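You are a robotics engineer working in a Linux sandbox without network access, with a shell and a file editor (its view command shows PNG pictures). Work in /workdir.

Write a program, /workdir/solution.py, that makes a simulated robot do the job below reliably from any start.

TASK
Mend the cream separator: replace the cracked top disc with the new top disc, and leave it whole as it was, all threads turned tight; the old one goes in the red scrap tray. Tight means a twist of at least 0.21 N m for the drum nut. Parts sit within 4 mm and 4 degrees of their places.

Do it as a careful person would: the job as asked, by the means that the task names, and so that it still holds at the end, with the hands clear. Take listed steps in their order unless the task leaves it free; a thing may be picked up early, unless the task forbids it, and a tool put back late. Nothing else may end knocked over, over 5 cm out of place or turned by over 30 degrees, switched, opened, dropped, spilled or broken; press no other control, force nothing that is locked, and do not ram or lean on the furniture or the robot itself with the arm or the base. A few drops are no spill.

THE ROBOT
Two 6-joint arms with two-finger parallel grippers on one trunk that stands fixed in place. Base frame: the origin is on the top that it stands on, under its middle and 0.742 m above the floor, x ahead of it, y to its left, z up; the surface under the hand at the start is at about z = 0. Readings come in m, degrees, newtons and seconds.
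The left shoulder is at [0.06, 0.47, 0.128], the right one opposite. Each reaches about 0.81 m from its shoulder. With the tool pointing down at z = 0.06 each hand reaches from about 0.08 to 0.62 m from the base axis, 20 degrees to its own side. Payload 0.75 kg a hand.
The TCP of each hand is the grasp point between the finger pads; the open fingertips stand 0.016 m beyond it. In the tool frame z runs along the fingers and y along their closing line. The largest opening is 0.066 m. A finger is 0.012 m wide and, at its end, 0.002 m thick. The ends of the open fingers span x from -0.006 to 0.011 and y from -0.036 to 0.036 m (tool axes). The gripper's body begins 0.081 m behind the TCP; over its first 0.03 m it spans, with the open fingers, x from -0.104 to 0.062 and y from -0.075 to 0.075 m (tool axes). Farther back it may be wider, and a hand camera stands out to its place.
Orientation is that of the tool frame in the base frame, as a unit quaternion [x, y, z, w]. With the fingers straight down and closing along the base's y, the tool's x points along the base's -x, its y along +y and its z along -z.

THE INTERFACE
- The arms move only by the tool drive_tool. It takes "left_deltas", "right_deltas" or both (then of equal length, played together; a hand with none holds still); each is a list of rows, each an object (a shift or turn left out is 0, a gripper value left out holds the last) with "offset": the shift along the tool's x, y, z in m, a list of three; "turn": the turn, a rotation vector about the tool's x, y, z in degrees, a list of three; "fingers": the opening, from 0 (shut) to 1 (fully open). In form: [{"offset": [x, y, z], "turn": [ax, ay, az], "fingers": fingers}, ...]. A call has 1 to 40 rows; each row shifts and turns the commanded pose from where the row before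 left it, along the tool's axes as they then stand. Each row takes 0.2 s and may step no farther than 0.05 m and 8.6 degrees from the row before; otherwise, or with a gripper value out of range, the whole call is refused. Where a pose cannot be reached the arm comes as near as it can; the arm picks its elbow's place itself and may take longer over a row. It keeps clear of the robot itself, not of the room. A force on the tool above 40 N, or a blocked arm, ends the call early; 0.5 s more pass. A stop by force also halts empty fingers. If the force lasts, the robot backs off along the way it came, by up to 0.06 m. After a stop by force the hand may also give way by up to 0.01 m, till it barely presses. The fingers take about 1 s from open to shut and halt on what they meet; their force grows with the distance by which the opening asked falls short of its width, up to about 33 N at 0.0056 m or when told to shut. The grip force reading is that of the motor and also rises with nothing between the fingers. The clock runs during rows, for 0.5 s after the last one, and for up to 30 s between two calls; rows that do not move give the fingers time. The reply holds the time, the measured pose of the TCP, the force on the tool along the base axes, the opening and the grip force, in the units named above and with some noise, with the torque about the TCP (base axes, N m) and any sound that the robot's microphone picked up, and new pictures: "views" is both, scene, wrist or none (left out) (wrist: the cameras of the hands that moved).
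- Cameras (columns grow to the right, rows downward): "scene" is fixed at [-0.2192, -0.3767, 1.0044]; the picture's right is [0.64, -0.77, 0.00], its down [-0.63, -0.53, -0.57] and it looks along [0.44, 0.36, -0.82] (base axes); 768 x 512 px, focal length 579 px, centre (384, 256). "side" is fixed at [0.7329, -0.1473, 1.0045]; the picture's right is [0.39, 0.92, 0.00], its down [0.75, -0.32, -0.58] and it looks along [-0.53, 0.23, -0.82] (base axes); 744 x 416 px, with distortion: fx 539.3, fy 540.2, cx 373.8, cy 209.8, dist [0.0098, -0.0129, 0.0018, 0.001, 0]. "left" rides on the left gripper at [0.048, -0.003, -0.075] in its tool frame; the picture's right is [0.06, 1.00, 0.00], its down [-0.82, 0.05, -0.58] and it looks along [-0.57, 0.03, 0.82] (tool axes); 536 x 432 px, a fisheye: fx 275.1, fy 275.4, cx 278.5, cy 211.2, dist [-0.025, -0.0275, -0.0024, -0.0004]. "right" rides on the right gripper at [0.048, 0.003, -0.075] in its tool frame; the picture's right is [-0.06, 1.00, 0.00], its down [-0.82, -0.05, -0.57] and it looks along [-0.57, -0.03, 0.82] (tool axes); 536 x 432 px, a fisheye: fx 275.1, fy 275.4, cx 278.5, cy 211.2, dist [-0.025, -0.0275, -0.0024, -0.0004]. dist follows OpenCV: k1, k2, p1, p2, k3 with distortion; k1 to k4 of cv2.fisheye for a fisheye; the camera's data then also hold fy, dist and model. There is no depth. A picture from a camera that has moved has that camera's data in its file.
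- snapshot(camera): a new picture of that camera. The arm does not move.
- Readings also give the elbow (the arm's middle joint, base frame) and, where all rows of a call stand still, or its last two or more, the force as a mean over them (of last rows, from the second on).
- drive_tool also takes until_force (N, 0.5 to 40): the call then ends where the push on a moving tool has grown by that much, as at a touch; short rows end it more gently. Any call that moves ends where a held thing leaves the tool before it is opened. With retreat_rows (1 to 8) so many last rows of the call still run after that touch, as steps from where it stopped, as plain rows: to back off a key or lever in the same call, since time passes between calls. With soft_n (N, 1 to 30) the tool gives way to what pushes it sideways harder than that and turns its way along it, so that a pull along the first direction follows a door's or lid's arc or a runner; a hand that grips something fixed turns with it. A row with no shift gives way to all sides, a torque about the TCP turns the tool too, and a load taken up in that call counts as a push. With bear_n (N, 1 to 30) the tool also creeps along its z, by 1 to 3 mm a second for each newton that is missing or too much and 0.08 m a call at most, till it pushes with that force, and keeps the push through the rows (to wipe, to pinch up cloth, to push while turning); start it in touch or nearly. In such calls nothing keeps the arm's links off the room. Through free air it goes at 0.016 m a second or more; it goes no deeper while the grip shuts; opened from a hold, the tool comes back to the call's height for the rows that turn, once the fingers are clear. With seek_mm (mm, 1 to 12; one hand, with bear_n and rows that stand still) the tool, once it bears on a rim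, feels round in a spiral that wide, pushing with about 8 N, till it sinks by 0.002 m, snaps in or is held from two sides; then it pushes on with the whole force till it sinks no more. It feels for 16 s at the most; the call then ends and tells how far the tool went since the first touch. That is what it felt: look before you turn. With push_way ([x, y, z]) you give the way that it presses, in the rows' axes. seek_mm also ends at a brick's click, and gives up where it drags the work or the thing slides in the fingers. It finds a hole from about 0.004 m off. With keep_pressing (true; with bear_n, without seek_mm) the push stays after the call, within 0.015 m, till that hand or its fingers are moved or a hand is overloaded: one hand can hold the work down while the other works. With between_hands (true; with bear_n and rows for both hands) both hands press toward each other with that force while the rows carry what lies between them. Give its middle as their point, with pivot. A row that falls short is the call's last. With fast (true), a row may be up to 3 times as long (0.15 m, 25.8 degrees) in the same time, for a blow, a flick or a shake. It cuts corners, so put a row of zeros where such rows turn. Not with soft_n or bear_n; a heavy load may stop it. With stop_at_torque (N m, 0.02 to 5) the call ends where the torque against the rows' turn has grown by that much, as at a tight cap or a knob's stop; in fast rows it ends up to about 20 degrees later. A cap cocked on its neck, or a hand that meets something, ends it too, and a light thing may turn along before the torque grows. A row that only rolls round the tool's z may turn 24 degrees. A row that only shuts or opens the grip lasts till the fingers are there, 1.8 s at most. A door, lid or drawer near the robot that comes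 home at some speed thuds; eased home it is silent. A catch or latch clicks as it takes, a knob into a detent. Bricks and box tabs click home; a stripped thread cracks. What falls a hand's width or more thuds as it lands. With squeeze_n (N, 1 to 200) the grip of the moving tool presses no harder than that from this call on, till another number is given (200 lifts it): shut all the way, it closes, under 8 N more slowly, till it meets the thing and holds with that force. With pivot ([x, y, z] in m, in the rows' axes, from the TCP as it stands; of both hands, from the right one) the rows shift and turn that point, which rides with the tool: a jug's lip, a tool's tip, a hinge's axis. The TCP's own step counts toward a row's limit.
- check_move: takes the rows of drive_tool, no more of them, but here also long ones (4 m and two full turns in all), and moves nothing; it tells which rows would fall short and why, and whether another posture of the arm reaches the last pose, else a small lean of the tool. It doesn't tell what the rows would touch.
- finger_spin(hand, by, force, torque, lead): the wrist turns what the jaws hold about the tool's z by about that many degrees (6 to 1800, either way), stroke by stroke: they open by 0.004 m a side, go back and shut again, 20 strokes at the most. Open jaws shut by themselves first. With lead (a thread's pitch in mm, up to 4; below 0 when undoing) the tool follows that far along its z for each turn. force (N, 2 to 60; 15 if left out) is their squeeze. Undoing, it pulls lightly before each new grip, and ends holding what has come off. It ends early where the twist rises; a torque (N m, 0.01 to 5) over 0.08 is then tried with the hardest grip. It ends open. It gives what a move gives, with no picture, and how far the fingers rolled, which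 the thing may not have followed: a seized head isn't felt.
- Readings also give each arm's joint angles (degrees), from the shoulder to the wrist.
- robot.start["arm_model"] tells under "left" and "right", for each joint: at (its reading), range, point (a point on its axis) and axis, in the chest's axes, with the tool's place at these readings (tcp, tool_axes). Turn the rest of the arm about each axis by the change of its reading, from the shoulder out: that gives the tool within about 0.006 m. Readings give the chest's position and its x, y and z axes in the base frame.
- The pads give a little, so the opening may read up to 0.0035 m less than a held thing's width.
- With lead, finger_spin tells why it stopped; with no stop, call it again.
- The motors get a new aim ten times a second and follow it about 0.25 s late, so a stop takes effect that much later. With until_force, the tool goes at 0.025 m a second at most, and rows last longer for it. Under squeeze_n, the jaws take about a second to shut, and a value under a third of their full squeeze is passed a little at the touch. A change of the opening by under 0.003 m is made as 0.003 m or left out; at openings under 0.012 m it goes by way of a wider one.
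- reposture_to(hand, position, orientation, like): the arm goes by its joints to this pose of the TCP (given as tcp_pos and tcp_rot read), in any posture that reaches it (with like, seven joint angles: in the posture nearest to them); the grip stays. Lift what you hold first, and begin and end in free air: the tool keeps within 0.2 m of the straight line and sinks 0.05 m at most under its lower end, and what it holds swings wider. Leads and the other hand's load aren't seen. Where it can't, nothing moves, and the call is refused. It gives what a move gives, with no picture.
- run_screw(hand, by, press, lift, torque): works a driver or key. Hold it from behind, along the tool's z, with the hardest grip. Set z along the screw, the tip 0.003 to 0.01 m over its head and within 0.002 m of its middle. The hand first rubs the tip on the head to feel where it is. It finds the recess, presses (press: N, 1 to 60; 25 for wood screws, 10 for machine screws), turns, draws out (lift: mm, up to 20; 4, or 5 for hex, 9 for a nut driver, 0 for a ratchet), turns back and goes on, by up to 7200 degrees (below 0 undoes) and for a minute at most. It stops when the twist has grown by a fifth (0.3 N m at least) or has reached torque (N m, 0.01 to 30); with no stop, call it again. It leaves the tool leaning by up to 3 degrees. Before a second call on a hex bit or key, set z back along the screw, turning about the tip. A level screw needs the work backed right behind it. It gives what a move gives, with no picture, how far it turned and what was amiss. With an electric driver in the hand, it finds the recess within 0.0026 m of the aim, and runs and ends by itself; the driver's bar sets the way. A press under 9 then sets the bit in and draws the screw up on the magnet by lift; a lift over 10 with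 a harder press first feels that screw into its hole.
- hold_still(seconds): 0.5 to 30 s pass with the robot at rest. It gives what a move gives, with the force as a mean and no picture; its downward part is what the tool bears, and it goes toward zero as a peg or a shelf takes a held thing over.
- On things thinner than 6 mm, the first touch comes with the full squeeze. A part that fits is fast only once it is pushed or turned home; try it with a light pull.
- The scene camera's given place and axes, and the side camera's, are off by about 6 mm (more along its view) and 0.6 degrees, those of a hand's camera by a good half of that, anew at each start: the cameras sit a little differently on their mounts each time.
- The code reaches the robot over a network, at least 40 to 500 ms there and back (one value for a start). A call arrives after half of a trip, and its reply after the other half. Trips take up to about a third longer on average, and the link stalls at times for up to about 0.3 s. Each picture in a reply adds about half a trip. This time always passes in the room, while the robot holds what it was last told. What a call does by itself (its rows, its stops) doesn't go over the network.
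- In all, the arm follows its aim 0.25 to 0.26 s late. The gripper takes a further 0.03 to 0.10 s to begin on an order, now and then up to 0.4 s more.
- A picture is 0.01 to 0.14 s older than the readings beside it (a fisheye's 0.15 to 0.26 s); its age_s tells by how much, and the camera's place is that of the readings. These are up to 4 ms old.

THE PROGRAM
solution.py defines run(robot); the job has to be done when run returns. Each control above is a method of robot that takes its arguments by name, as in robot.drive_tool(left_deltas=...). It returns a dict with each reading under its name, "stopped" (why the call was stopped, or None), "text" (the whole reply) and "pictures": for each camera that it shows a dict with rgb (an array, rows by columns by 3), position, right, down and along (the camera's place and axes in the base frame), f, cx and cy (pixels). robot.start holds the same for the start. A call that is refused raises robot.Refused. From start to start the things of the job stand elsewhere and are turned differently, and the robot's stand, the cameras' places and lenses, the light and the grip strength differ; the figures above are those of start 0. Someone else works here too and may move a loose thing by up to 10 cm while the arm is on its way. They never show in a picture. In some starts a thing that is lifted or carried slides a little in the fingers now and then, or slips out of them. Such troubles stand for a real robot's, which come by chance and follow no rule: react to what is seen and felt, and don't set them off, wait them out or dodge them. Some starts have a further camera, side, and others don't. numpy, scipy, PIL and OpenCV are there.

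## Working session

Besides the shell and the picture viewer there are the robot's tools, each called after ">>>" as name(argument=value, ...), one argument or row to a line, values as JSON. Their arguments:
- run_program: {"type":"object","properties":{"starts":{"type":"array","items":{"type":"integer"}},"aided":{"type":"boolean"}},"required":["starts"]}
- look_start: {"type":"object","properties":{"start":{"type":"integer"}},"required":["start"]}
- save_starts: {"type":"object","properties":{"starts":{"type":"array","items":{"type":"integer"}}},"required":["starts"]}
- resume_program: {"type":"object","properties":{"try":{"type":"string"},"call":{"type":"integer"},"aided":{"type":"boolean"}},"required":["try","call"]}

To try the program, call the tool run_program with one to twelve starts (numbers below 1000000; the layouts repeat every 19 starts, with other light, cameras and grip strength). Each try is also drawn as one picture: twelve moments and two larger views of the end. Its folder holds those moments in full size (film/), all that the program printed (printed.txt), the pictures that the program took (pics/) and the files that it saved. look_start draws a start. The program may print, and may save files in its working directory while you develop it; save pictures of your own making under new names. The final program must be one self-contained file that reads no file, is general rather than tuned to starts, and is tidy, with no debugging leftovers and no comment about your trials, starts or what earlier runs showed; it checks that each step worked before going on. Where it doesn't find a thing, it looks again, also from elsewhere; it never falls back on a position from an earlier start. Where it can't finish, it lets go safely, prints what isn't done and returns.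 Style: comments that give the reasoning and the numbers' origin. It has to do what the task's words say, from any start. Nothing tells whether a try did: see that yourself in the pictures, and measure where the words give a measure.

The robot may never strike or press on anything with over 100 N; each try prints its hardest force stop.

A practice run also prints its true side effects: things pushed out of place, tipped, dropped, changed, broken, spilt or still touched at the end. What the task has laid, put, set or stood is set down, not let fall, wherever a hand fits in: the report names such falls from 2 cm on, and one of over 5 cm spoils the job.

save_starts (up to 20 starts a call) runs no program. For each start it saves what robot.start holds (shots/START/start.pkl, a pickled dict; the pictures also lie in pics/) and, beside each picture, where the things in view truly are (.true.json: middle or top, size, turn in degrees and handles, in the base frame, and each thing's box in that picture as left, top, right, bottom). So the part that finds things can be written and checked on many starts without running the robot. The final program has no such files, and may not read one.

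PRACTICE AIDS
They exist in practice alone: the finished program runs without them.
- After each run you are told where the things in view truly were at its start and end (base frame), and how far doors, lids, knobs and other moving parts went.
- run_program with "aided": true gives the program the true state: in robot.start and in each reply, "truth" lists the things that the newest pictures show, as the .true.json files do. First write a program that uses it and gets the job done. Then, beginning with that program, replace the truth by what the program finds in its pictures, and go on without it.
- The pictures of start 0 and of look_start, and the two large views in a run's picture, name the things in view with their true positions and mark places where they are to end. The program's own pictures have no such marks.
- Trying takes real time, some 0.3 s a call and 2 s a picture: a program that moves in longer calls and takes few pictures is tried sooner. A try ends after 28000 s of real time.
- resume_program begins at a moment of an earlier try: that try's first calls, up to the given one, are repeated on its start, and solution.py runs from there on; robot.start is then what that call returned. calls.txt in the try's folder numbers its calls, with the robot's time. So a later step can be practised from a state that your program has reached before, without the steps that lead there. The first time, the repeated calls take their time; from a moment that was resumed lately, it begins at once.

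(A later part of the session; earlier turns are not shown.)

```bash
cd /workdir; cat src/c_parts.py src/d_arm.py
```

```text
# ------------------------------------------------------------------ the parts

def rounded(length, width, radius, height):
    """The corners of a rounded rectangle, in mm."""
    return [((length / 2 - radius) * np.sign(np.cos(middle)) + radius * np.cos(a),
             (width / 2 - radius) * np.sign(np.sin(middle)) + radius * np.sin(a), height)
            for middle in np.radians([45, 135, 225, 315]) for a in middle + np.radians([-45, -15, 15, 45])]


def pipe(height):
    """A spout's pipe, which leaves its ring along x and droops by 6 degrees."""
    return Lathe([(5, 0, 0, 0), (8, 0, 0, 1), (6.5, 54.7, 1, 0), (5, 54.7, 0.5, 0)],
                 pose((61 * MM, 0, height * MM), (0, 96.3 * DEG, 0)))


# The parts' sizes in mm, as measured in pictures of them. The base includes the disc stack and the spindle.
DISC = Lathe([(7.7, 21, 0.3, 0), (25, 0, 0, 0), (29.3, 0, 1, 1), (13, 20, 0.3, 1), (13, 33, 1, 0), (7.7, 33, 1.5, 0)])
SHAPES = {
    "board": [Wire(rounded(320, 760, 1, 12), 0.5)],
    "base": [Lathe([(0, 0, 0, 0), (72.5, 0, 0.5, 0), (74, 12, 0, 1), (65, 67, 0, 0), (63.5, 70, 0.5, 0),
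                    (38, 70, 0.3, 0.6), (38, 88.5, 0.6, 0), (36, 90, 0.6, 0), (23.3, 90, 1, 1), (8.8, 106, 0.3, 0),
                    (6.7, 106, 0, 1), (6.7, 132, 0.5, 0), (5.8, 132, 0, 1), (5.8, 143, 0, 0), (5, 144, 1, 0),
                    (0, 144, 0, 0)])],
    "tray": [Wire(rounded(125, 110, 10, 28)), Wire(rounded(119, 104, 7, 4), 0.3), Wire(rounded(125, 110, 10, 0), 0.3)],
    "old disc": [DISC],
    "new disc": [DISC],
    "hood": [Lathe([(33, 0, 0, 0), (36, 0, 0.7, 0.5), (36, 8, 1, 0.5), (19, 27, 0.7, 0.5), (19, 42, 1, 0),
                    (7.7, 42, 1, 0), (7.7, 38, 0.3, 0), (16, 38, 0, 0), (16, 26, 0, 0), (33, 7, 0, 0)])],
    "nut": [Lathe([(6, 0, 0, 0), (15, 0, 0.7, 0.7), (15, 12, 1, 0), (6, 12, 0.5, 0)])],
    "blue spout": [Lathe([(40, 0, 0.3, 0), (63, 0, 1, 1), (63, 40, 1, 0), (59, 40, 1, 0), (59, 4, 0.2, 0),
                          (43, 4, 0.2, 0), (43, 24, 0.7, 0), (40, 24, 0.7, 0)])],
    "yellow spout": [Lathe([(40, 7, 0.3, 0), (53, 7, 0, 0), (53, 0, 0, 0), (56, 0, 0.5, 0.5), (56, 7, 0, 0),
                            (63, 7, 1, 1), (63, 47, 1, 0), (59, 47, 1, 0), (59, 11, 0.2, 0), (43, 11, 0.2, 0),
                            (43, 31, 0.7, 0), (40, 31, 0.7, 0)])],
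    "bowl": [Lathe([(0, 7, 0, 0), (53, 7, 0, 0), (53, 0, 0, 0), (56, 0, 0.5, 0.5), (56, 7, 0, 0), (63, 7, 0.7, 1),
                    (72, 33, 0, 1), (76.4, 75, 1, 0), (71.8, 75, 0.7, 0), (68, 33, 0, 0), (60, 10.6, 1, 0),
                    (3.5, 10.6, 1.5, 0), (0, 10.6, 0, 0)])],
}
PIPES = {"blue spout": [pipe(14.6)], "yellow spout": [pipe(22.2)]}
# A spout's colour: a mix of the logarithms of red, green and blue, which doesn't change with the
# brightness, and the value of it that wood and steel stay below. The spouts have some 0.4 more.
TINTS = {"blue spout": ((-1, 0, 1), -0.05), "yellow spout": ((0, 1, -1), 0.55)}

# Upright cylinders (x, y, top, radius) that cover each thing, the widest first.
COVER = {name: np.array(cylinders) * MM for name, cylinders in {
    "base": [(0, 0, 70, 74), (0, 0, 90, 38), (0, 0, 106, 23), (0, 0, 144, 7)],
    "old disc": [(0, 0, 8, 30), (0, 0, 20, 22), (0, 0, 33, 13)],
    "new disc": [(0, 0, 8, 30), (0, 0, 20, 22), (0, 0, 33, 13)],
    "hood": [(0, 0, 14, 36), (0, 0, 27, 28), (0, 0, 42, 19)],
    "nut": [(0, 0, 12, 15)],
    "blue spout": [(0, 0, 40, 63), (78, 0, 22, 14), (104, 0, 20, 14)],
    "yellow spout": [(0, 0, 47, 63), (78, 0, 30, 14), (104, 0, 27, 14)],
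    "bowl": [(0, 0, 75, 77)],
    "tray": [(0, 0, 28, 55)] + [(x, y, 28, 42) for x in (-30, 30) for y in (-22.5, 22.5)],
}.items()}
RADIUS = {name: cylinders[0, 3] for name, cylinders in COVER.items()}
HEIGHT = {name: cylinders[:, 2].max() for name, cylinders in COVER.items()}

# How each part is handled, in mm and degrees. The middle of the pads goes to 'radius' and 'height':
# the wide parts are pinched by their wall, the others by their neck. 'slope' tips the hand outward,
# by the wall's own slope and some 3 degrees for the sag of a thing held at one side. The bowl hides
# the separator from the hand's camera, unless that swings out past its rim by a 'lean'. The fingers
# come in at 'opening' and read 'width' on a good grip. From 'entry' above its seat downward the
# part has little play, so there it is lined up before it goes on.
Handling = namedtuple("Handling", "radius height slope lean opening width entry")
HANDLING = {
    "bowl": Handling(73.3, 65.5, 9, -14, 22, 1.6, 12),
    "yellow spout": Handling(61, 40.5, 3, 0, 20, 2.4, 12),
    "blue spout": Handling(61, 33.5, 3, 0, 20, 2.4, 32),
    "nut": Handling(0, 12.5, 0, 0, 46, 27.5, 16),
    "hood": Handling(0, 39, 0, 0, 56, 37, 20),
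    "old disc": Handling(0, 32, 0, 0, 46, 24, 37),
    "new disc": Handling(0, 32, 0, 0, 46, 24, 37),
}


# ------------------------------------------------------------------ the arms

TIP = np.array([3, 0, 15.5]) * MM       # the middle between the fingertips, in the tool frame
PAD = np.array([3, 0, 7]) * MM          # the middle of what the pads cover of a part
FULL_OPENING = 0.066
ROLL_LIMIT = 170 * DEG                  # the wrist rolls to 175 degrees

# The +y finger in mm, its y counted from half the opening, as measured in the hands' own pictures:
# its three sharpest edges, and a line round all of it that the camera sees.
FINGER_EDGES = [[(-1.2, 0.1, 14.5), (-22.8, 6.1, -44.4)], [(-1.5, -0.1, 15.1), (7.5, 0, 15.2)],
                [(8.9, 1.9, 15.3), (15.1, 15.5, -15.6)]]
FINGER_SHADOW = np.array([(-19, 5, -59), (-27, 5, -52), (-23, 5, -44), (-1.5, -1, 16.5), (9.5, 2.5, 16.5),
                          (16, 17, -14.5), (25, 20, -38), (25, 29, -39), (28, 33, -50)]) * MM


class Arm(Frame):
    """A hand whose true pose is its reading, bent by errors that the pictures bring to light:
    six joint offsets, a shift of the arm's foot, and a rest that wanders as the arm moves.
    Together they make up the few mm and the 2 to 6 degrees by which the readings are off."""

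    LASTING = np.square(np.r_[np.array([1.5, 0.6, 0.6, 3, 2, 3]) * DEG, [2 * MM] * 3])
    WANDER = spread(0.8, 0.8, 0.2, 0.25)

    def __init__(self, robot, belief, side):
        self.robot, self.side = robot, side
        self.held, self.wide = None, FULL_OPENING       # the part in the hand, and the opening that frees it
        model = robot.start["arm_model"][side]
        joints = np.array(model["point"])
        self.shoulder = joints[1] + robot.start["chest position"]
        self.upper, self.fore, self.hand = np.linalg.norm([joints[3] - joints[1], joints[5] - joints[3],
                                                           joints[5] - model["tcp"]], axis=1)
        self.home = self.poses(self.shoulder * [1, 0.92, 1] + [0.22, 0, 0.17], -UP, 0)
        super().__init__(belief, np.zeros(15), block_diag(np.diag(self.LASTING), self.WANDER))
        self.reading, self.prior = None, belief.covariance[self.index, self.index].copy()
        self.take(robot.start)
        self.mount = inverse(self.reading) @ camera_pose(robot.start["pictures"][side])
        self.camera = Frame(belief, self.mount.copy(), spread(3, 4, 0.3, 0.3), self)

    # -- kinematics

    def posture(self, at, way):
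        """Wrist, elbow and the axes of elbow, forearm and wrist for tools at 'at' that point
        along 'way', with the elbow up. Takes single vectors or arrays of them."""
        wrist = at - self.hand * way
        span = wrist - self.shoulder
        length = np.linalg.norm(span, axis=-1, keepdims=True)
        across = unit(np.cross(UP, span))
        along = np.minimum((length ** 2 + self.upper ** 2 - self.fore ** 2) / (2 * length), self.upper)
        aside = np.sqrt(self.upper ** 2 - along ** 2)
        elbow = self.shoulder + unit(span) * along + np.cross(unit(span), across) * aside
        forearm = unit(wrist - elbow)
        return wrist, elbow, across, forearm, unit(np.cross(forearm, way))

    def roll(self, T):
        """The angle of the last joint for these tool poses."""
        hinge = self.posture(T[..., :3, 3], T[..., :3, 2])[4]
        return np.arctan2(np.sum(np.cross(hinge, T[..., :3, 1]) * T[..., :3, 2], -1), np.sum(hinge * T[..., :3, 1], -1))

    def poses(self, at, way, roll):
        """The tool poses with these places, directions and angles of the last joint."""
        hinge, roll = self.posture(at, way)[4], np.asarray(roll)[..., None]
        closing = hinge * np.cos(roll) + np.cross(way, hinge) * np.sin(roll)
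        T = np.zeros(closing.shape[:-1] + (4, 4))
        T[..., :3, :] = np.stack(np.broadcast_arrays(np.cross(closing, way), closing, way, at), -1)
        T[..., 3, 3] = 1
        return T

    def strain(self, T):
        """A cost for each tool pose: 0 where the arm is at ease, infinite where it can't go.
        The wrist bends to 126 degrees, and below 15 the forearm would whirl round."""
        wrist, _, _, forearm, _ = self.posture(T[..., :3, 3], T[..., :3, 2])
        spare = self.upper + self.fore - np.linalg.norm(wrist - self.shoulder, axis=-1)
        bend = np.arccos(np.clip(np.sum(forearm * T[..., :3, 2], -1), -1, 1)) / DEG
        roll = np.abs(self.roll(T))
        return (2 * crowding(np.minimum(spare - 4 * MM, 0.44 - spare), 45 * MM) + 0.3 * np.square(roll / 2)
                + 3 * crowding(np.minimum(bend - 15, 124 - bend), 10) + 3 * crowding(ROLL_LIMIT - roll, 20 * DEG))

    def twists(self, reading):
        """How the tool moves with each of the lasting errors."""
        wrist, elbow, across, forearm, hinge = self.posture(reading[:3, 3], reading[:3, 2])
        axes = np.array([UP, across, across, forearm, hinge, reading[:3, 2]])
        through = np.array([self.shoulder, self.shoulder, elbow, wrist, wrist, wrist])
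        return np.c_[np.r_[np.cross(through, axes).T, axes.T], np.eye(6, 3)]

    def truth(self, reading):
        """Where the tool is believed to be at that reading."""
        return screw(self.twists(reading) @ self.local[:9]) @ reading @ screw(self.local[9:])

    def pose(self):
        return self.truth(self.reading)

    def jacobian(self):
        J = np.zeros((6, len(self.belief.covariance)))
        J[:, self.index] = np.c_[self.twists(self.reading), adjoint(self.pose())]
        return J

    def correct(self, error):
        self.local = self.local + error

    def register(self, reading):
        """Takes a new reading. The farther the hand has gone, the less the wandering error is known."""
        if self.reading is not None:
            step = inverse(self.reading) @ reading
            keep = np.exp(-np.linalg.norm(step[:3, 3]) / 0.15 - np.linalg.norm(turn_of(step)) / 2 - 0.01)
            wander = slice(self.index.start + 9, self.index.stop)
            self.local[9:] *= keep
            self.belief.covariance[wander] *= keep
            self.belief.covariance[:, wander] *= keep
            self.belief.covariance[wander, wander] += (1 - keep ** 2) * self.WANDER
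        self.reading = reading

    # -- motion

    def take(self, reply):
        """Takes this arm's readings from a reply."""
        turn = Rotation.from_quat(reply[self.side + "_tcp_rot"]).as_matrix()
        self.register(pose(reply[self.side + "_tcp_pos"], turn))
        self.opening = reply[self.side + "_opening"]
        self.push = reply[self.side + "_wrist_force"][2]
        self.twist = -self.reading[:3, 2] @ reply[self.side + "_wrist_torque"]

    def at_home(self):
        return np.linalg.norm(self.pose()[:3, 3] - self.home[:3, 3]) < 0.04

    def has_lost(self):
        """Whether the fingers have shut much farther than the held part would let them."""
        width = HANDLING[self.held.name].width * MM if self.held else 0
        return self.held and self.opening < max(width - 6 * MM, 0.45 * width)

    def drive(self, rows, **stops):
        """Plays the rows. Returns whether all of them ran."""
        for first in range(0, len(rows), 40):
            try:
                reply = self.robot.drive_tool(**{self.side + "_deltas": rows[first:first + 40]}, views="none", **stops)
            except self.robot.Refused as refusal:
                raise Mishap(f"a move was refused ({refusal})") from None
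            self.take(reply)
            if self.has_lost():
                raise Mishap(f"the {self.held.name} has slipped out of the fingers")
            if reply["stopped"]:
                return False
        return True

    def line(self, start, end, count):
        """Poses along the straight line, rolling the way that the wrist's stops allow."""
        t = np.linspace(0, 1, count + 1)[:, None]
        return self.poses(start[:3, 3] * (1 - t) + end[:3, 3] * t, unit(start[:3, 2] * (1 - t) + end[:3, 2] * t),
                          self.roll(start) * (1 - t[:, 0]) + self.roll(end) * t[:, 0])

    def move(self, *targets, step=0.03, **stops):
        """Moves the true tool through these poses. The rows are laid from the reading on, so the
        joints' friction makes the hand fall short by some millimetres, but never overshoot."""
        rows, start = [], self.reading
        for target in targets:
            end = target
            for _ in range(3):
                end = end @ inverse(self.truth(end)) @ target
            rough = self.line(start, end, 12)
            swing = 12 * max(map(angle_between, rough, rough[1:]))
            length = np.linalg.norm(end[:3, 3] - start[:3, 3])
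            path = self.line(start, end, int(max(length / step, swing / (7 * DEG))) + 1)    # a row may turn 8.6 degrees
            for a, b in zip(path, path[1:]):
                change = inverse(a) @ b
                rows.append({"offset": change[:3, 3].tolist(), "turn": (turn_of(change) / DEG).tolist()})
            start = end
        return self.drive(rows + [{}], **stops)

    def near(self, target, within, height, point):
        """Whether a point of the tool is that near its place, sideways and in height, and the tool is turned right."""
        miss = carry(target, point) - carry(self.pose(), point)
        return (np.linalg.norm(miss[:2]) < within and abs(miss[2]) < height
                and angle_between(self.pose(), target) < 1.5 * DEG)

    def settle(self, target, within, height, point=TIP):
        """Corrects until the tool is near the target. Shoulder and elbow break loose in jumps of
        up to 8 mm, mostly in height, so they go down gently and leave the last bit sideways to the wrist."""
        for _ in range(8):
            if self.near(target, within, height, point):
                return
            now = self.pose()
            miss = carry(target, point) - carry(now, point)
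            wrist = carry(now, -self.hand * UP)
            lever = carry(now, point) - wrist
            swung = pose(wrist, np.cross(lever, miss * [1, 1, 0]) / (lever @ lever)) @ pose(-wrist) @ now
            if self.near(target, 4 * MM, height, point) and angle_between(swung, target) < 1.3 * DEG:
                self.move(swung)
            elif miss[2] < -height:
                self.move(raised(target, height / 2), step=2 * MM, until_force=10)
            else:
                self.move(raised(target, -miss[2] * (abs(miss[2]) < height)), step=0.02)

    def lower(self, target, way=UP):
        """Goes gently down to a pose, from that way. Returns the height that is left where something bears
        the hand. A long way ends up to 12 mm too low, so it is aimed short. Friction reads as up to 7 N,
        so a touch takes 10. Pushing on would twist a part in the fingers, unless it is all but seated."""
        left, touches = (self.pose() - target)[:3, 3] @ way, 0
        for _ in range(10):
            if left < 1.5 * MM or touches > (left < 6 * MM):
                break
            ran = self.move(raised(target, min(left / 2, 8 * MM) * (left > 10 * MM), way), step=2 * MM, until_force=10)
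            left, touches = (self.pose() - target)[:3, 3] @ way, touches + (not ran or self.push > 12)
        return left

    def spin(self, angle, lead=0.0, step=20 * DEG, **stops):
        """Rolls the tool about its own axis, going ahead by 'lead' for each full turn."""
        count = int(abs(angle) / step) + 1
        row = {"turn": [0, 0, angle / count / DEG], "offset": [0, 0, lead * angle / count / (2 * np.pi)]}
        return self.drive([row] * count, **stops)

    def fingers(self, opening):
        """Opens the fingers that wide, or shuts them with the full grip for 0."""
        self.wide = opening or self.wide
        self.drive([{"fingers": opening / FULL_OPENING}, {}])

    def balls(self, opening):
        """Balls (x, y, z, radius) in the tool frame that cover the fingers, the gripper's body and its camera."""
        half = opening / 2 / MM
        fingers = [(x, sign * (half + y), z, r) for sign in (1, -1)
                   for x, y, z, r in ((3, 1, 11, 6), (2, 6, -5, 12), (0, 11, -25, 20), (0, 15, -48, 28))]
        body = [(x, y, -106, 27) for x in (-80, -25, 40) for y in (-52, 0, 52)]
        return np.array(fingers + body + [(60, 0, -90, 32), (0, 0, -160, 60), (0, 0, -210, 55)]) * MM

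    def bulk(self):
        """Balls in the room that cover the whole arm with a margin, for blanking it out of pictures."""
        T, balls = self.pose(), self.balls(self.opening)
        wrist, elbow = self.posture(T[:3, 3], T[:3, 2])[:2]
        links = np.vstack([np.linspace(self.shoulder, elbow, 7), np.linspace(elbow, wrist, 7)])
        return np.r_[np.c_[carry(T, balls[:, :3]), balls[:, 3] + 20 * MM], np.c_[links, [0.06] * 7 + [0.08] * 7]]
```

```bash
cd /workdir; cat src/e_scene.py
```

```text
# ------------------------------------------------------------------ finding things

BOARD_TOP = 12 * MM
TRAY_FLOOR = 4 * MM
BOARD_HALF = np.array([0.16, 0.38])
# Each part's seat on the whole separator: its height in mm and its heading in degrees.
SEATS = {"old disc": (90, 0), "hood": (90, 0), "nut": (132, 0),
         "blue spout": (70, 110), "yellow spout": (103, -110), "bowl": (143, 0)}
THREAD = 10.5 * MM              # how far the nut rises before it is free
ALL_ROUND = turns(3)
PIPE_CONTRAST = 0.35            # a pipe in view gives 0.6 to 1, other things seldom over 0.25
# The table is searched in tiles, so small that a part looks alike all over each.
TILE = 0.08
TILES = np.array([(x, y, BOARD_TOP) for x in np.arange(0.1, 0.55, TILE) for y in np.arange(-0.44, 0.45, TILE)])
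# The ways in which a fallen part may lean or lie, about 15 degrees apart.
ASKEW = [pose(turn=tilt * DEG * turn[:3, 0]) for tilt in (*range(0, 121, 15), 180)
         for turn in turns(int(15 / max(np.sin(tilt * DEG), 0.04)))]


class Scene:
    """The arms, the cameras and the parts, and the ways of looking at them."""

    def __init__(self, robot):
        self.robot, self.belief = robot, Belief()
        self.arms = {side: Arm(robot, self.belief, side) for side in ("left", "right")}
        self.fixed = {name: Frame(self.belief, camera_pose(picture), spread(6, 9, 0.6, 0.6))
                      for name, picture in robot.start["pictures"].items() if name not in self.arms}
        self.parts = {name: Part(self.belief, name, body, PIPES.get(name, ())) for name, body in SHAPES.items()}
        self.base, self.board, self.tray = (self.parts[name] for name in ("base", "board", "tray"))
        self.seats = {}
        for name, (height, heading) in SEATS.items():
            seat = pose(height * MM * UP, heading * DEG * UP)
            self.seats[name] = Frame(self.belief, seat, spread(0, 0, 0, 0.7), self.base)
            self.parts[name].reset(np.eye(4), spread(0.7, 0.2, 0.1, 0), self.seats[name])
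        self.seats["new disc"] = self.seats["old disc"]
        self.spouts = [self.parts["blue spout"], self.parts["yellow spout"]]

    def family(self, frame):
        return [part for part in self.belief.parts if part.rides_on(frame)]

    def bodies(self, frame):
        return [part.body for part in self.family(frame)]

    def loose(self):
        """The things that stand on the table by themselves, as far as they have been found."""
        return [part for part in self.belief.parts if part.parent is None and part is not self.board and part.found()]

    def stands(self, part):
        """Whether a loose part stands on its foot, if only aslant over the board's edge."""
        return tilt_of(part.pose()) < 22 * DEG and part.pose()[2, 3] < BOARD_TOP + 15 * MM

    def toppled(self, part):
        """Whether one of the small parts lies on its side. They tip over at 60 to 68 degrees."""
        return not HANDLING[part.name].radius and tilt_of(part.pose()) > 60 * DEG

    def jostle(self):
        """Admits that a touch may have pushed the separator, and the spouts on it within their play."""
        self.base.loosen(spread(0.6, 0, 0, 0))
        for spout in self.spouts:
            if spout.rides_on(self.base):
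                spout.loosen(spread(0.7, 0, 0, 1.5))

    # -- pictures

    def picture(self, camera):
        return self.robot.snapshot(camera=camera)["pictures"][camera]

    def fixed_views(self):
        """New pictures from the fixed cameras, with the arms blanked out."""
        views = [View(self.picture(name), camera) for name, camera in self.fixed.items()]
        for view in views:
            for ball in np.vstack([arm.bulk() for arm in self.arms.values()]):
                radius = view.focal[0] * ball[3] / np.linalg.norm(ball[:3] - view.camera.pose()[:3, 3])
                cv2.circle(view.open, np.int32(view.pixels(ball[:3])), int(radius), 0, -1)
        return views

    def hand_view(self, arm, masked=True):
        """A new picture from a hand's camera, with the lens's dark rim and the fingers blanked out."""
        picture = self.picture(arm.side)
        arm.register(camera_pose(picture) @ inverse(arm.mount))
        view = View(picture, arm.camera)
        height, width = view.open.shape
        rows, columns = np.mgrid[:height, :width]
        view.open[np.hypot(columns - view.centre[0], rows - view.centre[1]) > 1.01 * view.focal[0]] = 0
        for sign, border in ((1, width), (-1, 0)) if masked else ():
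            corners = (FINGER_SHADOW + [0, arm.opening / 2, 0]) * [1, sign, 1]
            line = view.pixels(carry(arm.pose(), np.concatenate(np.linspace(corners[:-1], corners[1:], 4, axis=1))))
            shadow = np.vstack([line, (border, line[-1, 1]), (border, height), (line[0, 0], height)])
            cv2.fillPoly(view.open, [np.int32(shadow)], 0)
        return view

    def calibrate(self, arm):
        """Finds the hand's camera from how it sees the fingers."""
        edges = [Wire((np.array(edge) + [0, arm.opening / 2 / MM, 0]) * [1, sign, 1], closed=False)
                 for edge in FINGER_EDGES for sign in (1, -1)]
        fingers = Part(self.belief, "fingers", edges)
        fingers.reset(np.eye(4), spread(0.15, 0.15, 0, 0), arm)
        self.see(self.hand_view(arm, masked=False), [fingers])
        self.belief.parts.remove(fingers)

    def see(self, view, parts, least=0.5):
        """Corrects the belief by this view, if at least that share of the parts' edges shows."""
        fit = Fit(view, parts).search()
        seen = fit.shown.sum() > 10 and fit.match() > least
        fit.accept() if seen else fit.reject()
        return seen

    def follow(self, view, part, doubts, only=None, least=0.45):
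        """Sees a part with all that rides on it, allowing for ever more movement until it fits.
        A fit that needs more freedom has to be clearly better than the one before. The pipes are
        left out: among so many edges they count too little to be sure of, yet would fix the heading.
        Returns whether it fits, or None where too little of it is in sight."""
        saved, best = self.belief.save(), (-np.inf, 0, None)
        for doubt in doubts:
            self.belief.restore(saved)
            part.loosen(doubt)
            fit = Fit(view, only or self.bodies(part)).search()
            fit.accept()
            if fit.shown.sum() > 10 and fit.score > best[0] + 2:
                best = fit.score, fit.match(), self.belief.save()
            if best[1] > max(least, 0.65) or fit.shown.sum() <= 10:
                break
        self.belief.restore(best[2] if best[1] > least else saved)
        return best[2] and bool(best[1] > least)

    def pipe_contrast(self, view, spout):
        """For each of the turns ALL_ROUND, how much more the pipe's strip in the picture has the
        spout's colour than the strips 12 degrees to either side."""
        axis = carry(spout.pipe.shapes[0].place, np.outer(np.linspace(12, 48, 5) * MM, UP))
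        points = np.vstack([carry(spout.pose() @ turn, axis) for turn in ALL_ROUND])
        seen = view.clear(points, [part.body for part in self.belief.parts])
        share = np.where(seen, view.tinted(view.pixels(points), *TINTS[spout.name]), np.nan).reshape(len(ALL_ROUND), -1)
        return np.nan_to_num(share - np.fmax(np.roll(share, 4, 0), np.roll(share, -4, 0))).mean(1)

    def see_pipes(self, view):
        """A spout's ring fits however it is turned, so its heading is found from its pipe alone:
        by its edges where it is believed to be, or else by its colour and then by its edges."""
        for spout in self.spouts:
            if self.follow(view, spout, [0, spread(0, 0, 0, 5)], [spout.pipe], least=0.7):
                continue
            saved, contrast = self.belief.save(), self.pipe_contrast(view, spout)
            if contrast.max() > PIPE_CONTRAST:
                turn = ALL_ROUND[contrast.argmax()]
                spout.hand_to(spout.parent, turn)
                if not self.follow(view, spout, [spread(0, 0, 0, 5)], [spout.pipe], least=0.6):
                    self.belief.restore(saved)
                elif abs(heading_of(turn)) > 15 * DEG:
                    raise Mishap(f"the {spout.name} points another way")

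    def orient(self, views):
        """Turns the separator so that the pipes on it lie where their colours show. Returns whether they do."""
        spouts = [spout for spout in self.spouts if spout.rides_on(self.base)]
        contrasts = [self.pipe_contrast(view, spout) for view in views for spout in spouts]
        if contrasts:
            self.base.hand_to(None, ALL_ROUND[np.argmax(sum(contrasts))])
        return not contrasts or np.max(sum(contrasts)) > PIPE_CONTRAST

    def see_board(self):
        """The separator stands in the middle of its board."""
        self.board.reset(pose(-BOARD_TOP * UP), spread(10, 0, 0, 3), self.base)
        self.board.hand_to(None)
        for view in self.fixed_views():
            self.see(view, [self.board], least=0.3)

    # -- searching

    def backdrop(self, view, part):
        """The edges of all else that has been found, as they would show without this part."""
        here, part.local = part.local, pose(-9 * UP)
        outline = Outline(view, [other.body for other in self.belief.parts if other.found() or other is part])
        part.local = here
        return outline

    def scan(self, view, part, tiles, stances, reach):
        """Slides the part's outline over the table in each stance, and returns the best poses that
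        lie apart. Edges that belong to other things don't count."""
        edges, known = view.edge_map(3), self.backdrop(view, part)
        taken = np.zeros(edges.shape, np.uint8)
        for pixel, way in zip(known.pixels[known.open], known.bins[known.open]):
            cv2.circle(taken[way], np.int32(pixel), 4, 1, -1)
        edges = np.where(taken, np.minimum(edges, 0), edges)
        steps = np.arange(-reach, reach + MM, 5 * MM)
        shifts = np.array([(x, y, 0) for x in steps for y in steps])
        found, part.parent = [], None
        for tile in tiles:
            for stance in stances:
                part.local = pose(tile) @ stance
                outline = Outline(view, self.bodies(part))
                some = slice(None, None, len(outline.points) // 300 + 1)
                pixels = view.pixels(outline.points[some] + shifts[:, None])
                weights = outline.weights[some] / (outline.weights[some].sum() + 20)
                scores = view.read(edges, pixels, outline.bins[some]) @ weights
                found.append((scores.max(), pose(shifts[scores.argmax()]) @ part.local))
        best = []
        for _, T in sorted(found, key=lambda item: -item[0])[:200]:
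            if all(np.linalg.norm((T - other)[:3, 2:] * [0.04, 1]) > 0.02 for other in best):
                best.append(T)
        return best

    def overhang(self, T):
        """How far a place lies beyond the board's edge; negative on the board."""
        return np.max(np.abs(carry(inverse(self.board.pose()), T[:3, 3])[:2]) - BOARD_HALF)

    def footing(self, part, T):
        """For a part that stands about there: its pose, the doubt of that, and the frame that both are given in."""
        if self.tray.found() and RADIUS[part.name] < 40 * MM and apart(T, self.tray.pose()) < 45 * MM:
            return lifted(inverse(self.tray.pose()) @ T, TRAY_FLOOR), spread(15, 0.3, 0.1, 6), self.tray
        if part is self.base or self.overhang(T) < -10 * MM:
            return T, spread(15, 0.3, 0.1, 6), None
        return raised(T, -BOARD_TOP / 2), spread(15, 5, 9, 6), None      # on the table, or aslant over the board's edge

    def plausible(self, view, part):
        """No part stands inside another or in the leaflet. A spout's edges have its colour (a quarter
        of them or more), and the tray is red: its hue is below 20 degrees, that of the wood above."""
        T = part.pose()
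        if part is self.base:
            return True
        if carry(inverse(self.board.pose()), T[:3, 3])[0] > BOARD_HALF[0]:
            return False
        if self.stands(part) and any(apart(T, other.pose()) < 0.8 * (RADIUS[part.name] + RADIUS[other.name])
                                     for other in self.loose() if not part.rides_on(other)):
            return False
        if part in self.spouts:
            outline = Outline(view, [part.body])
            return np.nansum(view.tinted(outline.pixels, *TINTS[part.name])) > 0.15 * outline.open.sum()
        inside = view.pixels(carry(T, [(x, y, 0.02) for x in (-0.04, 0, 0.04) for y in (-0.035, 0, 0.035)]))
        hue, saturation, _ = view.colours(cv2.cvtColor(view.rgb, cv2.COLOR_RGB2HSV), inside)
        return part is not self.tray or np.mean(((hue <= 10) | (hue > 170)) & (saturation > 90)) > 0.6

    def borrowed(self, view, part):
        """Round things are easily seen in each other's edges. This is the share of the part's edges that the other
        things would show without it, too: up to three quarters where it sits on them, nearly all for a phantom."""
        own, rest = Outline(view, self.bodies(part)), self.backdrop(view, part)
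        close = np.linalg.norm(own.pixels[:, None] - rest.pixels, axis=2) < 3
        same = close & (np.abs(own.normals @ rest.normals.T) > 0.9)
        return np.average(same.any(1), weights=own.weights * own.open + 1e-9)

    def standing(self, view, part, within=np.inf):
        """The likeliest upright poses of a part by one view, up to that far from where it was.
        Each comes with its doubt and the frame that both are given in."""
        last, seat, found = part.pose(), self.seats.get(part.name), []
        tiles = TILES[np.linalg.norm(TILES[:, :2] - last[:2, 3], axis=1) < within + 0.7 * TILE]
        stances = turns(15)[:12] if part is self.tray else [pose(turn=heading_of(last) * UP)]
        for T in self.scan(view, part, tiles, stances, TILE / 2):
            part.reset(*self.footing(part, T))
            if len(found) < 5 and self.plausible(view, part):
                found.append(self.footing(part, T))
        if part is self.tray:                   # it is nearly square, so it may fit crosswise too
            found = [(self.scan(view, part, [T[:3, 3]], turns(5)[:36], 5 * MM)[0], *rest) for T, *rest in found]
            found += [(T @ turns(90)[1], *rest) for T, *rest in found]
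        # A lost part may have fallen on its seat, true or askew. Only a hand's camera tells that for sure.
        if seat and view.fisheye and within == np.inf:
            T = pose(THREAD * UP * (part.name == "nut"), heading_of(inverse(seat.pose()) @ last) * UP)
            found += [(T, spread(1.5, 1, 0.5, 6), seat), (raised(T, 8 * MM), spread(6, 6, 8, 6), seat)]
        return found

    def lying(self, view, part):
        """The same for a part that has tumbled in its fall. It may lean on the separator or lie on
        its shoulder, so it may be nearer to the camera than the scan over the board has it."""
        radius, middle = RADIUS[part.name], HEIGHT[part.name] / 2 * UP
        stances = [pose(middle * abs(T[2, 2]) + radius * np.sin(tilt_of(T)) * UP) @ T @ pose(-middle) for T in ASKEW]
        tiles, found = TILES[np.linalg.norm(TILES[:, :2] - part.fell_at[:2, 3], axis=1) < 0.25], []
        for T in self.scan(view, part, tiles, stances, TILE / 2)[:8]:
            nearer = np.r_[0.05 * (carry(inverse(T), view.camera.pose()[:3, 3]) - middle), 0, 0, 0]
            found.append((T, spread(6, 6, 8, 8, middle) + np.outer(nearer, nearer), None))
        return found

    def find(self, part, views, candidates, least=0.0):
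        """Searches each view for the part, and takes the pose that all the views together bear out best.
        Returns its score, or 0 where none scores more than the least. The wide parts have so many edges
        that they score about 20 or more, while a phantom of theirs gets little over half of that."""
        wide = part.name in HANDLING and HANDLING[part.name].radius > 0
        saved, best = self.belief.save(), (max(least, 15 * wide), None)
        for view in views:
            for candidate in candidates(view, part):
                self.belief.restore(saved)
                part.reset(*candidate)
                score = self.witness(part, [view] + [other for other in views if other is not view])
                if score > best[0] and self.plausible(view, part) and self.borrowed(view, part) < 0.82:
                    best = score, self.belief.save()
            self.belief.restore(saved)
        self.belief.restore(best[1] or saved)
        return best[0] if best[1] else 0

    def locate(self, part, views):
        """Finds a part standing. After a fall it may lie too, but that has more freedom and has to fit better."""
        score = self.find(part, views, self.standing)
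        return part.fell_at is not None and self.find(part, views, self.lying, 1.2 * score) or score

    def witness(self, part, views):
        """Fits a part that was just found in the first view to all views, and adds up how well that goes.
        Over a whole table, chance matches nearly two thirds of an outline, so it takes more than that. A rim
        seen edge-on fits any straight line, so half of the edges have to show in every direction, too."""
        score = 0
        for view in views:
            fit = Fit(view, self.bodies(part)).search()
            sure = fit.match() > 0.66 and fit.weakest > 0.5 and fit.framed > 0.3
            if fit.shown.sum() > 12 and (sure if view is views[0] else fit.match() > 0.5):
                fit.accept()
                score += fit.score
            else:
                fit.reject()
                if view is views[0] or view.fisheye and fit.shown.sum() > 60:
                    return 0
        return score if part is not self.base or self.orient(views) else 0

    def missing(self, part, views):
        """Whether some view ought to show the part about where it is believed to be, and none does."""
        saved, matches = self.belief.save(), []
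        for view in views:
            part.loosen(spread(4, 0, 0, 0))         # fixed cameras and hands never quite agree
            fit = Fit(view, self.bodies(part)).search()
            matches += [fit.match()] * bool(fit.shown.sum() > 15)
            self.belief.restore(saved)
        return bool(matches) and max(matches) < 0.55

    def moved(self):
        """Checks with the fixed cameras that the loose things stand where they did. Returns those that don't."""
        views, moved = self.fixed_views(), []
        for part in self.loose():
            before = part.pose()[:3, 3]
            if self.missing(part, views) and self.find(part, views, partial(self.standing, within=0.12)):
                moved += [part] * bool(np.linalg.norm(part.pose()[:3, 3] - before) > 15 * MM)
        for view in views:
            self.see_pipes(view)
        return moved
```

```bash
cd /workdir; cat src/f_plan.py
```

```text
# ------------------------------------------------------------------ planning

HEADROOM = 20 * MM      # kept over the separator on the way; the hand strays by about half of that
# The robot's own trunk and the feet of its arms, as cylinders like those of the parts.
FIXTURES = np.array([(0, 0, 1, 0.05), (0.06, 0.47, 0.15, 0.11), (0.06, -0.47, 0.15, 0.11)])
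Plan = namedtuple("Plan", "cost arm grip goal")


def sideways(grips):
    """Whether the fingers lie across the part's axis, at 60 degrees to it or more."""
    return grips[..., 2, 2] > -np.cos(60 * DEG)


class Planner:
    """Chooses the arm, the grip and the spot, by trying them all against reach and clearance."""

    def __init__(self, scene):
        self.scene = scene
        self.failures = []      # the tool poses at which something went wrong

    def obstacles(self, *left_out):
        """Cylinders for all that stands on the table, but for these frames and what rides on them."""
        parts = [part for loose in self.scene.loose() for part in self.scene.family(loose)
                 if not any(part.rides_on(frame) for frame in left_out)]
        return np.vstack([FIXTURES] + [np.c_[carry(part.pose(), COVER[part.name][:, :3]), COVER[part.name][:, 3]]
                                       for part in parts])

    def ceiling(self, *left_out):
        """The height at which fingertips or a part's foot pass over everything."""
        return self.obstacles(*left_out)[len(FIXTURES):, 2].max(initial=0) + HEADROOM

    def gap(self, T, balls, cylinders, any_height=False):
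        """For each pose, the room between balls that ride on it and the cylinders or the leaflet, which stands along
        the board's far edge and leans back by a quarter of its height. Only the fingers' ends may near the board."""
        centres = np.einsum("...ij,bj->...bi", T[..., :3, :3], balls[:, :3]) + T[..., None, :3, 3]
        x, _, z = np.moveaxis(carry(inverse(self.scene.board.pose()), centres), -1, 0)
        room = np.minimum(BOARD_HALF[0] + 5 * MM + 0.25 * z - x, z - BOARD_TOP + (any_height | (balls[:, 3] < 15 * MM)))
        for x, y, top, radius in cylinders:
            aside = np.hypot(centres[..., 0] - x, centres[..., 1] - y) - radius
            above = 0 if any_height else np.maximum(centres[..., 2] - top, 0)
            room = np.minimum(room, np.where(above > 0, np.hypot(np.maximum(aside, 0), above), aside))
        return np.min(room - balls[:, 3], -1)

    def grips(self, part):
        """Tool poses in the part's frame, with their costs. A hand may lean about its closing
        line, to reach farther or to right a fallen part. The nut has to lie on the axis that the wrist
        rolls about. A spout is best taken beside its pipe, where the hand's camera sees how that points."""
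        how, grips, costs = HANDLING[part.name], [], []
        pad = pose(-PAD * [part.name != "nut", 1, 1])
        piped = part in self.scene.spouts
        for bearing in range(30, 331, 15) if piped else range(0, 360, 15):
            wall = pose(turn=bearing * DEG * UP) @ pose((how.radius * MM, 0, how.height * MM), (0, how.slope * DEG, 0))
            for heading in (90, -90) if how.radius else (90,):
                from_pipe = piped * min(bearing * np.sign(heading) % 360 - 30, 45)
                for lean in range(-49, 50, 7):
                    grips.append(wall @ pose(turn=heading * DEG * UP) @ pose(turn=(0, (180 + lean) * DEG, 0)) @ pad)
                    costs.append(((lean - how.lean) / 14) ** 2 + from_pipe / 5)
        return np.array(grips), np.array(costs)

    def side_grips(self, part):
        """The same for a part that lies on its side: from above, across its neck, with the closing line
        level and the tips 2 mm shy. Beyond a lean of 112 degrees the fingers would meet its skirt."""
        neck = pose(HANDLING[part.name].height * MM * UP, np.arctan2(*part.pose()[2, 1::-1]) * UP)
        leans, flips = (values.ravel() for values in np.meshgrid(range(70, 113, 7), (0, np.pi)))
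        grips = [neck @ pose(turn=(0, (180 + lean) * DEG, 0)) @ pose(turn=flip * UP) @ pose(-PAD - 2 * MM * UP)
                 for lean, flip in zip(leans, flips)]
        return np.array(grips), np.square((leans - 91) / 14)

    def tipped(self, part, grip):
        """How the part stands when it is let go. From a side grip the hand can only get it onto its
        rim; 49 degrees are well short of tipping over, so from there it drops onto its foot."""
        toward_hand = -unit(grip[:3, 2] * [1, 1, 0])
        rim = -RADIUS[part.name] * toward_hand
        return pose(rim, 49 * DEG * sideways(grip) * np.cross(toward_hand, UP)) @ pose(-rim)

    def effort(self, arm, part, places, grips, cylinders):
        """The cost of holding the part by each grip at each place, down there and up at the ceiling.
        A hand isn't held again within 4 cm and 20 degrees of where it has failed twice."""
        tools = places[:, None] @ grips
        rise = np.maximum(self.ceiling(part) - places[:, None, 2, 3], 0)
        cost = arm.strain(tools) + arm.strain(lifted(tools, tools[..., 2, 3] + rise))
        failed = sum((apart(tools, T) < 0.04) & (np.linalg.norm((tools - T)[..., :3, :3], axis=(-1, -2)) < 0.5)
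                     for T in self.failures)
        cost += crowding(2.0 - failed, 2)
        able = np.isfinite(cost)
        cost[able] += crowding(self.gap(tools[able], arm.balls(HANDLING[part.name].opening * MM), cylinders), 20 * MM)
        return cost

    def spots(self, part):
        """Free places on the board for the part, in the board's frame, with their costs. The
        big parts come off first and go to the far ends, which leaves room for the others."""
        radius = RADIUS[part.name]
        board, edge = self.scene.board.pose(), BOARD_HALF - max(0.7 * radius + 26 * MM, 50 * MM)
        spots = np.array([pose((x, y, BOARD_TOP)) for x in np.linspace(-edge[0], edge[0], 11)
                          for y in np.linspace(-edge[1], edge[1], 33)])
        spots = (spots[:, None] @ turns(30 if part in self.scene.spouts else 60)).reshape(-1, 4, 4)
        room = self.gap(board @ spots, COVER[part.name], self.obstacles(part), any_height=True)
        costs = crowding(room - 12 * MM, 30 * MM) - np.abs(spots[:, 1, 3]) * 5 * (radius > 0.05)
        return spots[np.isfinite(costs)], costs[np.isfinite(costs)]

    def goals(self, part, onto):
        """The poses, in that frame, in which the part may be set down on the board, the tray or a seat."""
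        if onto is self.scene.board:
            return self.spots(part)
        goals = turns(360 if part in self.scene.spouts else 15)
        if onto is self.scene.tray:
            return lifted(goals, TRAY_FLOOR), np.zeros(len(goals))
        return goals, 2.5 * (goals[:, 0, 0] < 0.99) * (part.name in ("bowl", "hood"))         # best turned as it was

    def around(self, part, frame):
        """What a hand has to keep clear of at that frame. On the separator and in the tray every grip has room."""
        return self.obstacles(part, *[home for home in (self.scene.base, self.scene.tray) if frame.rides_on(home)])

    def plan(self, part, onto, holder=None):
        """The best arm, grip and goal for bringing the part onto that frame, or None."""
        goals, goal_costs = self.goals(part, onto)
        places, start, best = onto.pose() @ goals, part.pose(), Plan(np.inf, None, None, None)
        for arm in [holder] if holder else self.scene.arms.values():
            if holder:
                grips, costs = inverse(part.local)[None], np.zeros(1)
            else:
                grips, costs = self.side_grips(part) if self.scene.toppled(part) else self.grips(part)
                costs += self.effort(arm, part, start[None], grips, self.around(part, part))[0]
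            if part.name == "nut" and (part.rides_on(self.scene.base) or onto.rides_on(self.scene.base)):
                costs[grips[:, 2, 2] > -np.cos(6 * DEG)] = np.inf               # no lean on the thread
            if onto is not self.scene.board:
                costs[sideways(grips)] = np.inf
            some = np.argsort(costs)[:min(np.isfinite(costs).sum(), 60000 // (len(goals) + 1))]
            if len(some) and len(goals):
                tips = np.array([self.tipped(part, grip) for grip in grips[some]])
                ends = tips @ grips[some]
                total = self.effort(arm, part, places, ends, self.around(part, onto))
                total += costs[some] + goal_costs[:, None]
                total += 0.3 * np.square(arm.roll(places[:, None] @ ends) - arm.roll(start @ grips[some]))
                goal, grip = np.unravel_index(np.argmin(total), total.shape)
                if total[goal, grip] < best.cost:
                    best = Plan(total[goal, grip], arm, grips[some[grip]], goals[goal] @ tips[grip])
        return best if best.arm else None
```

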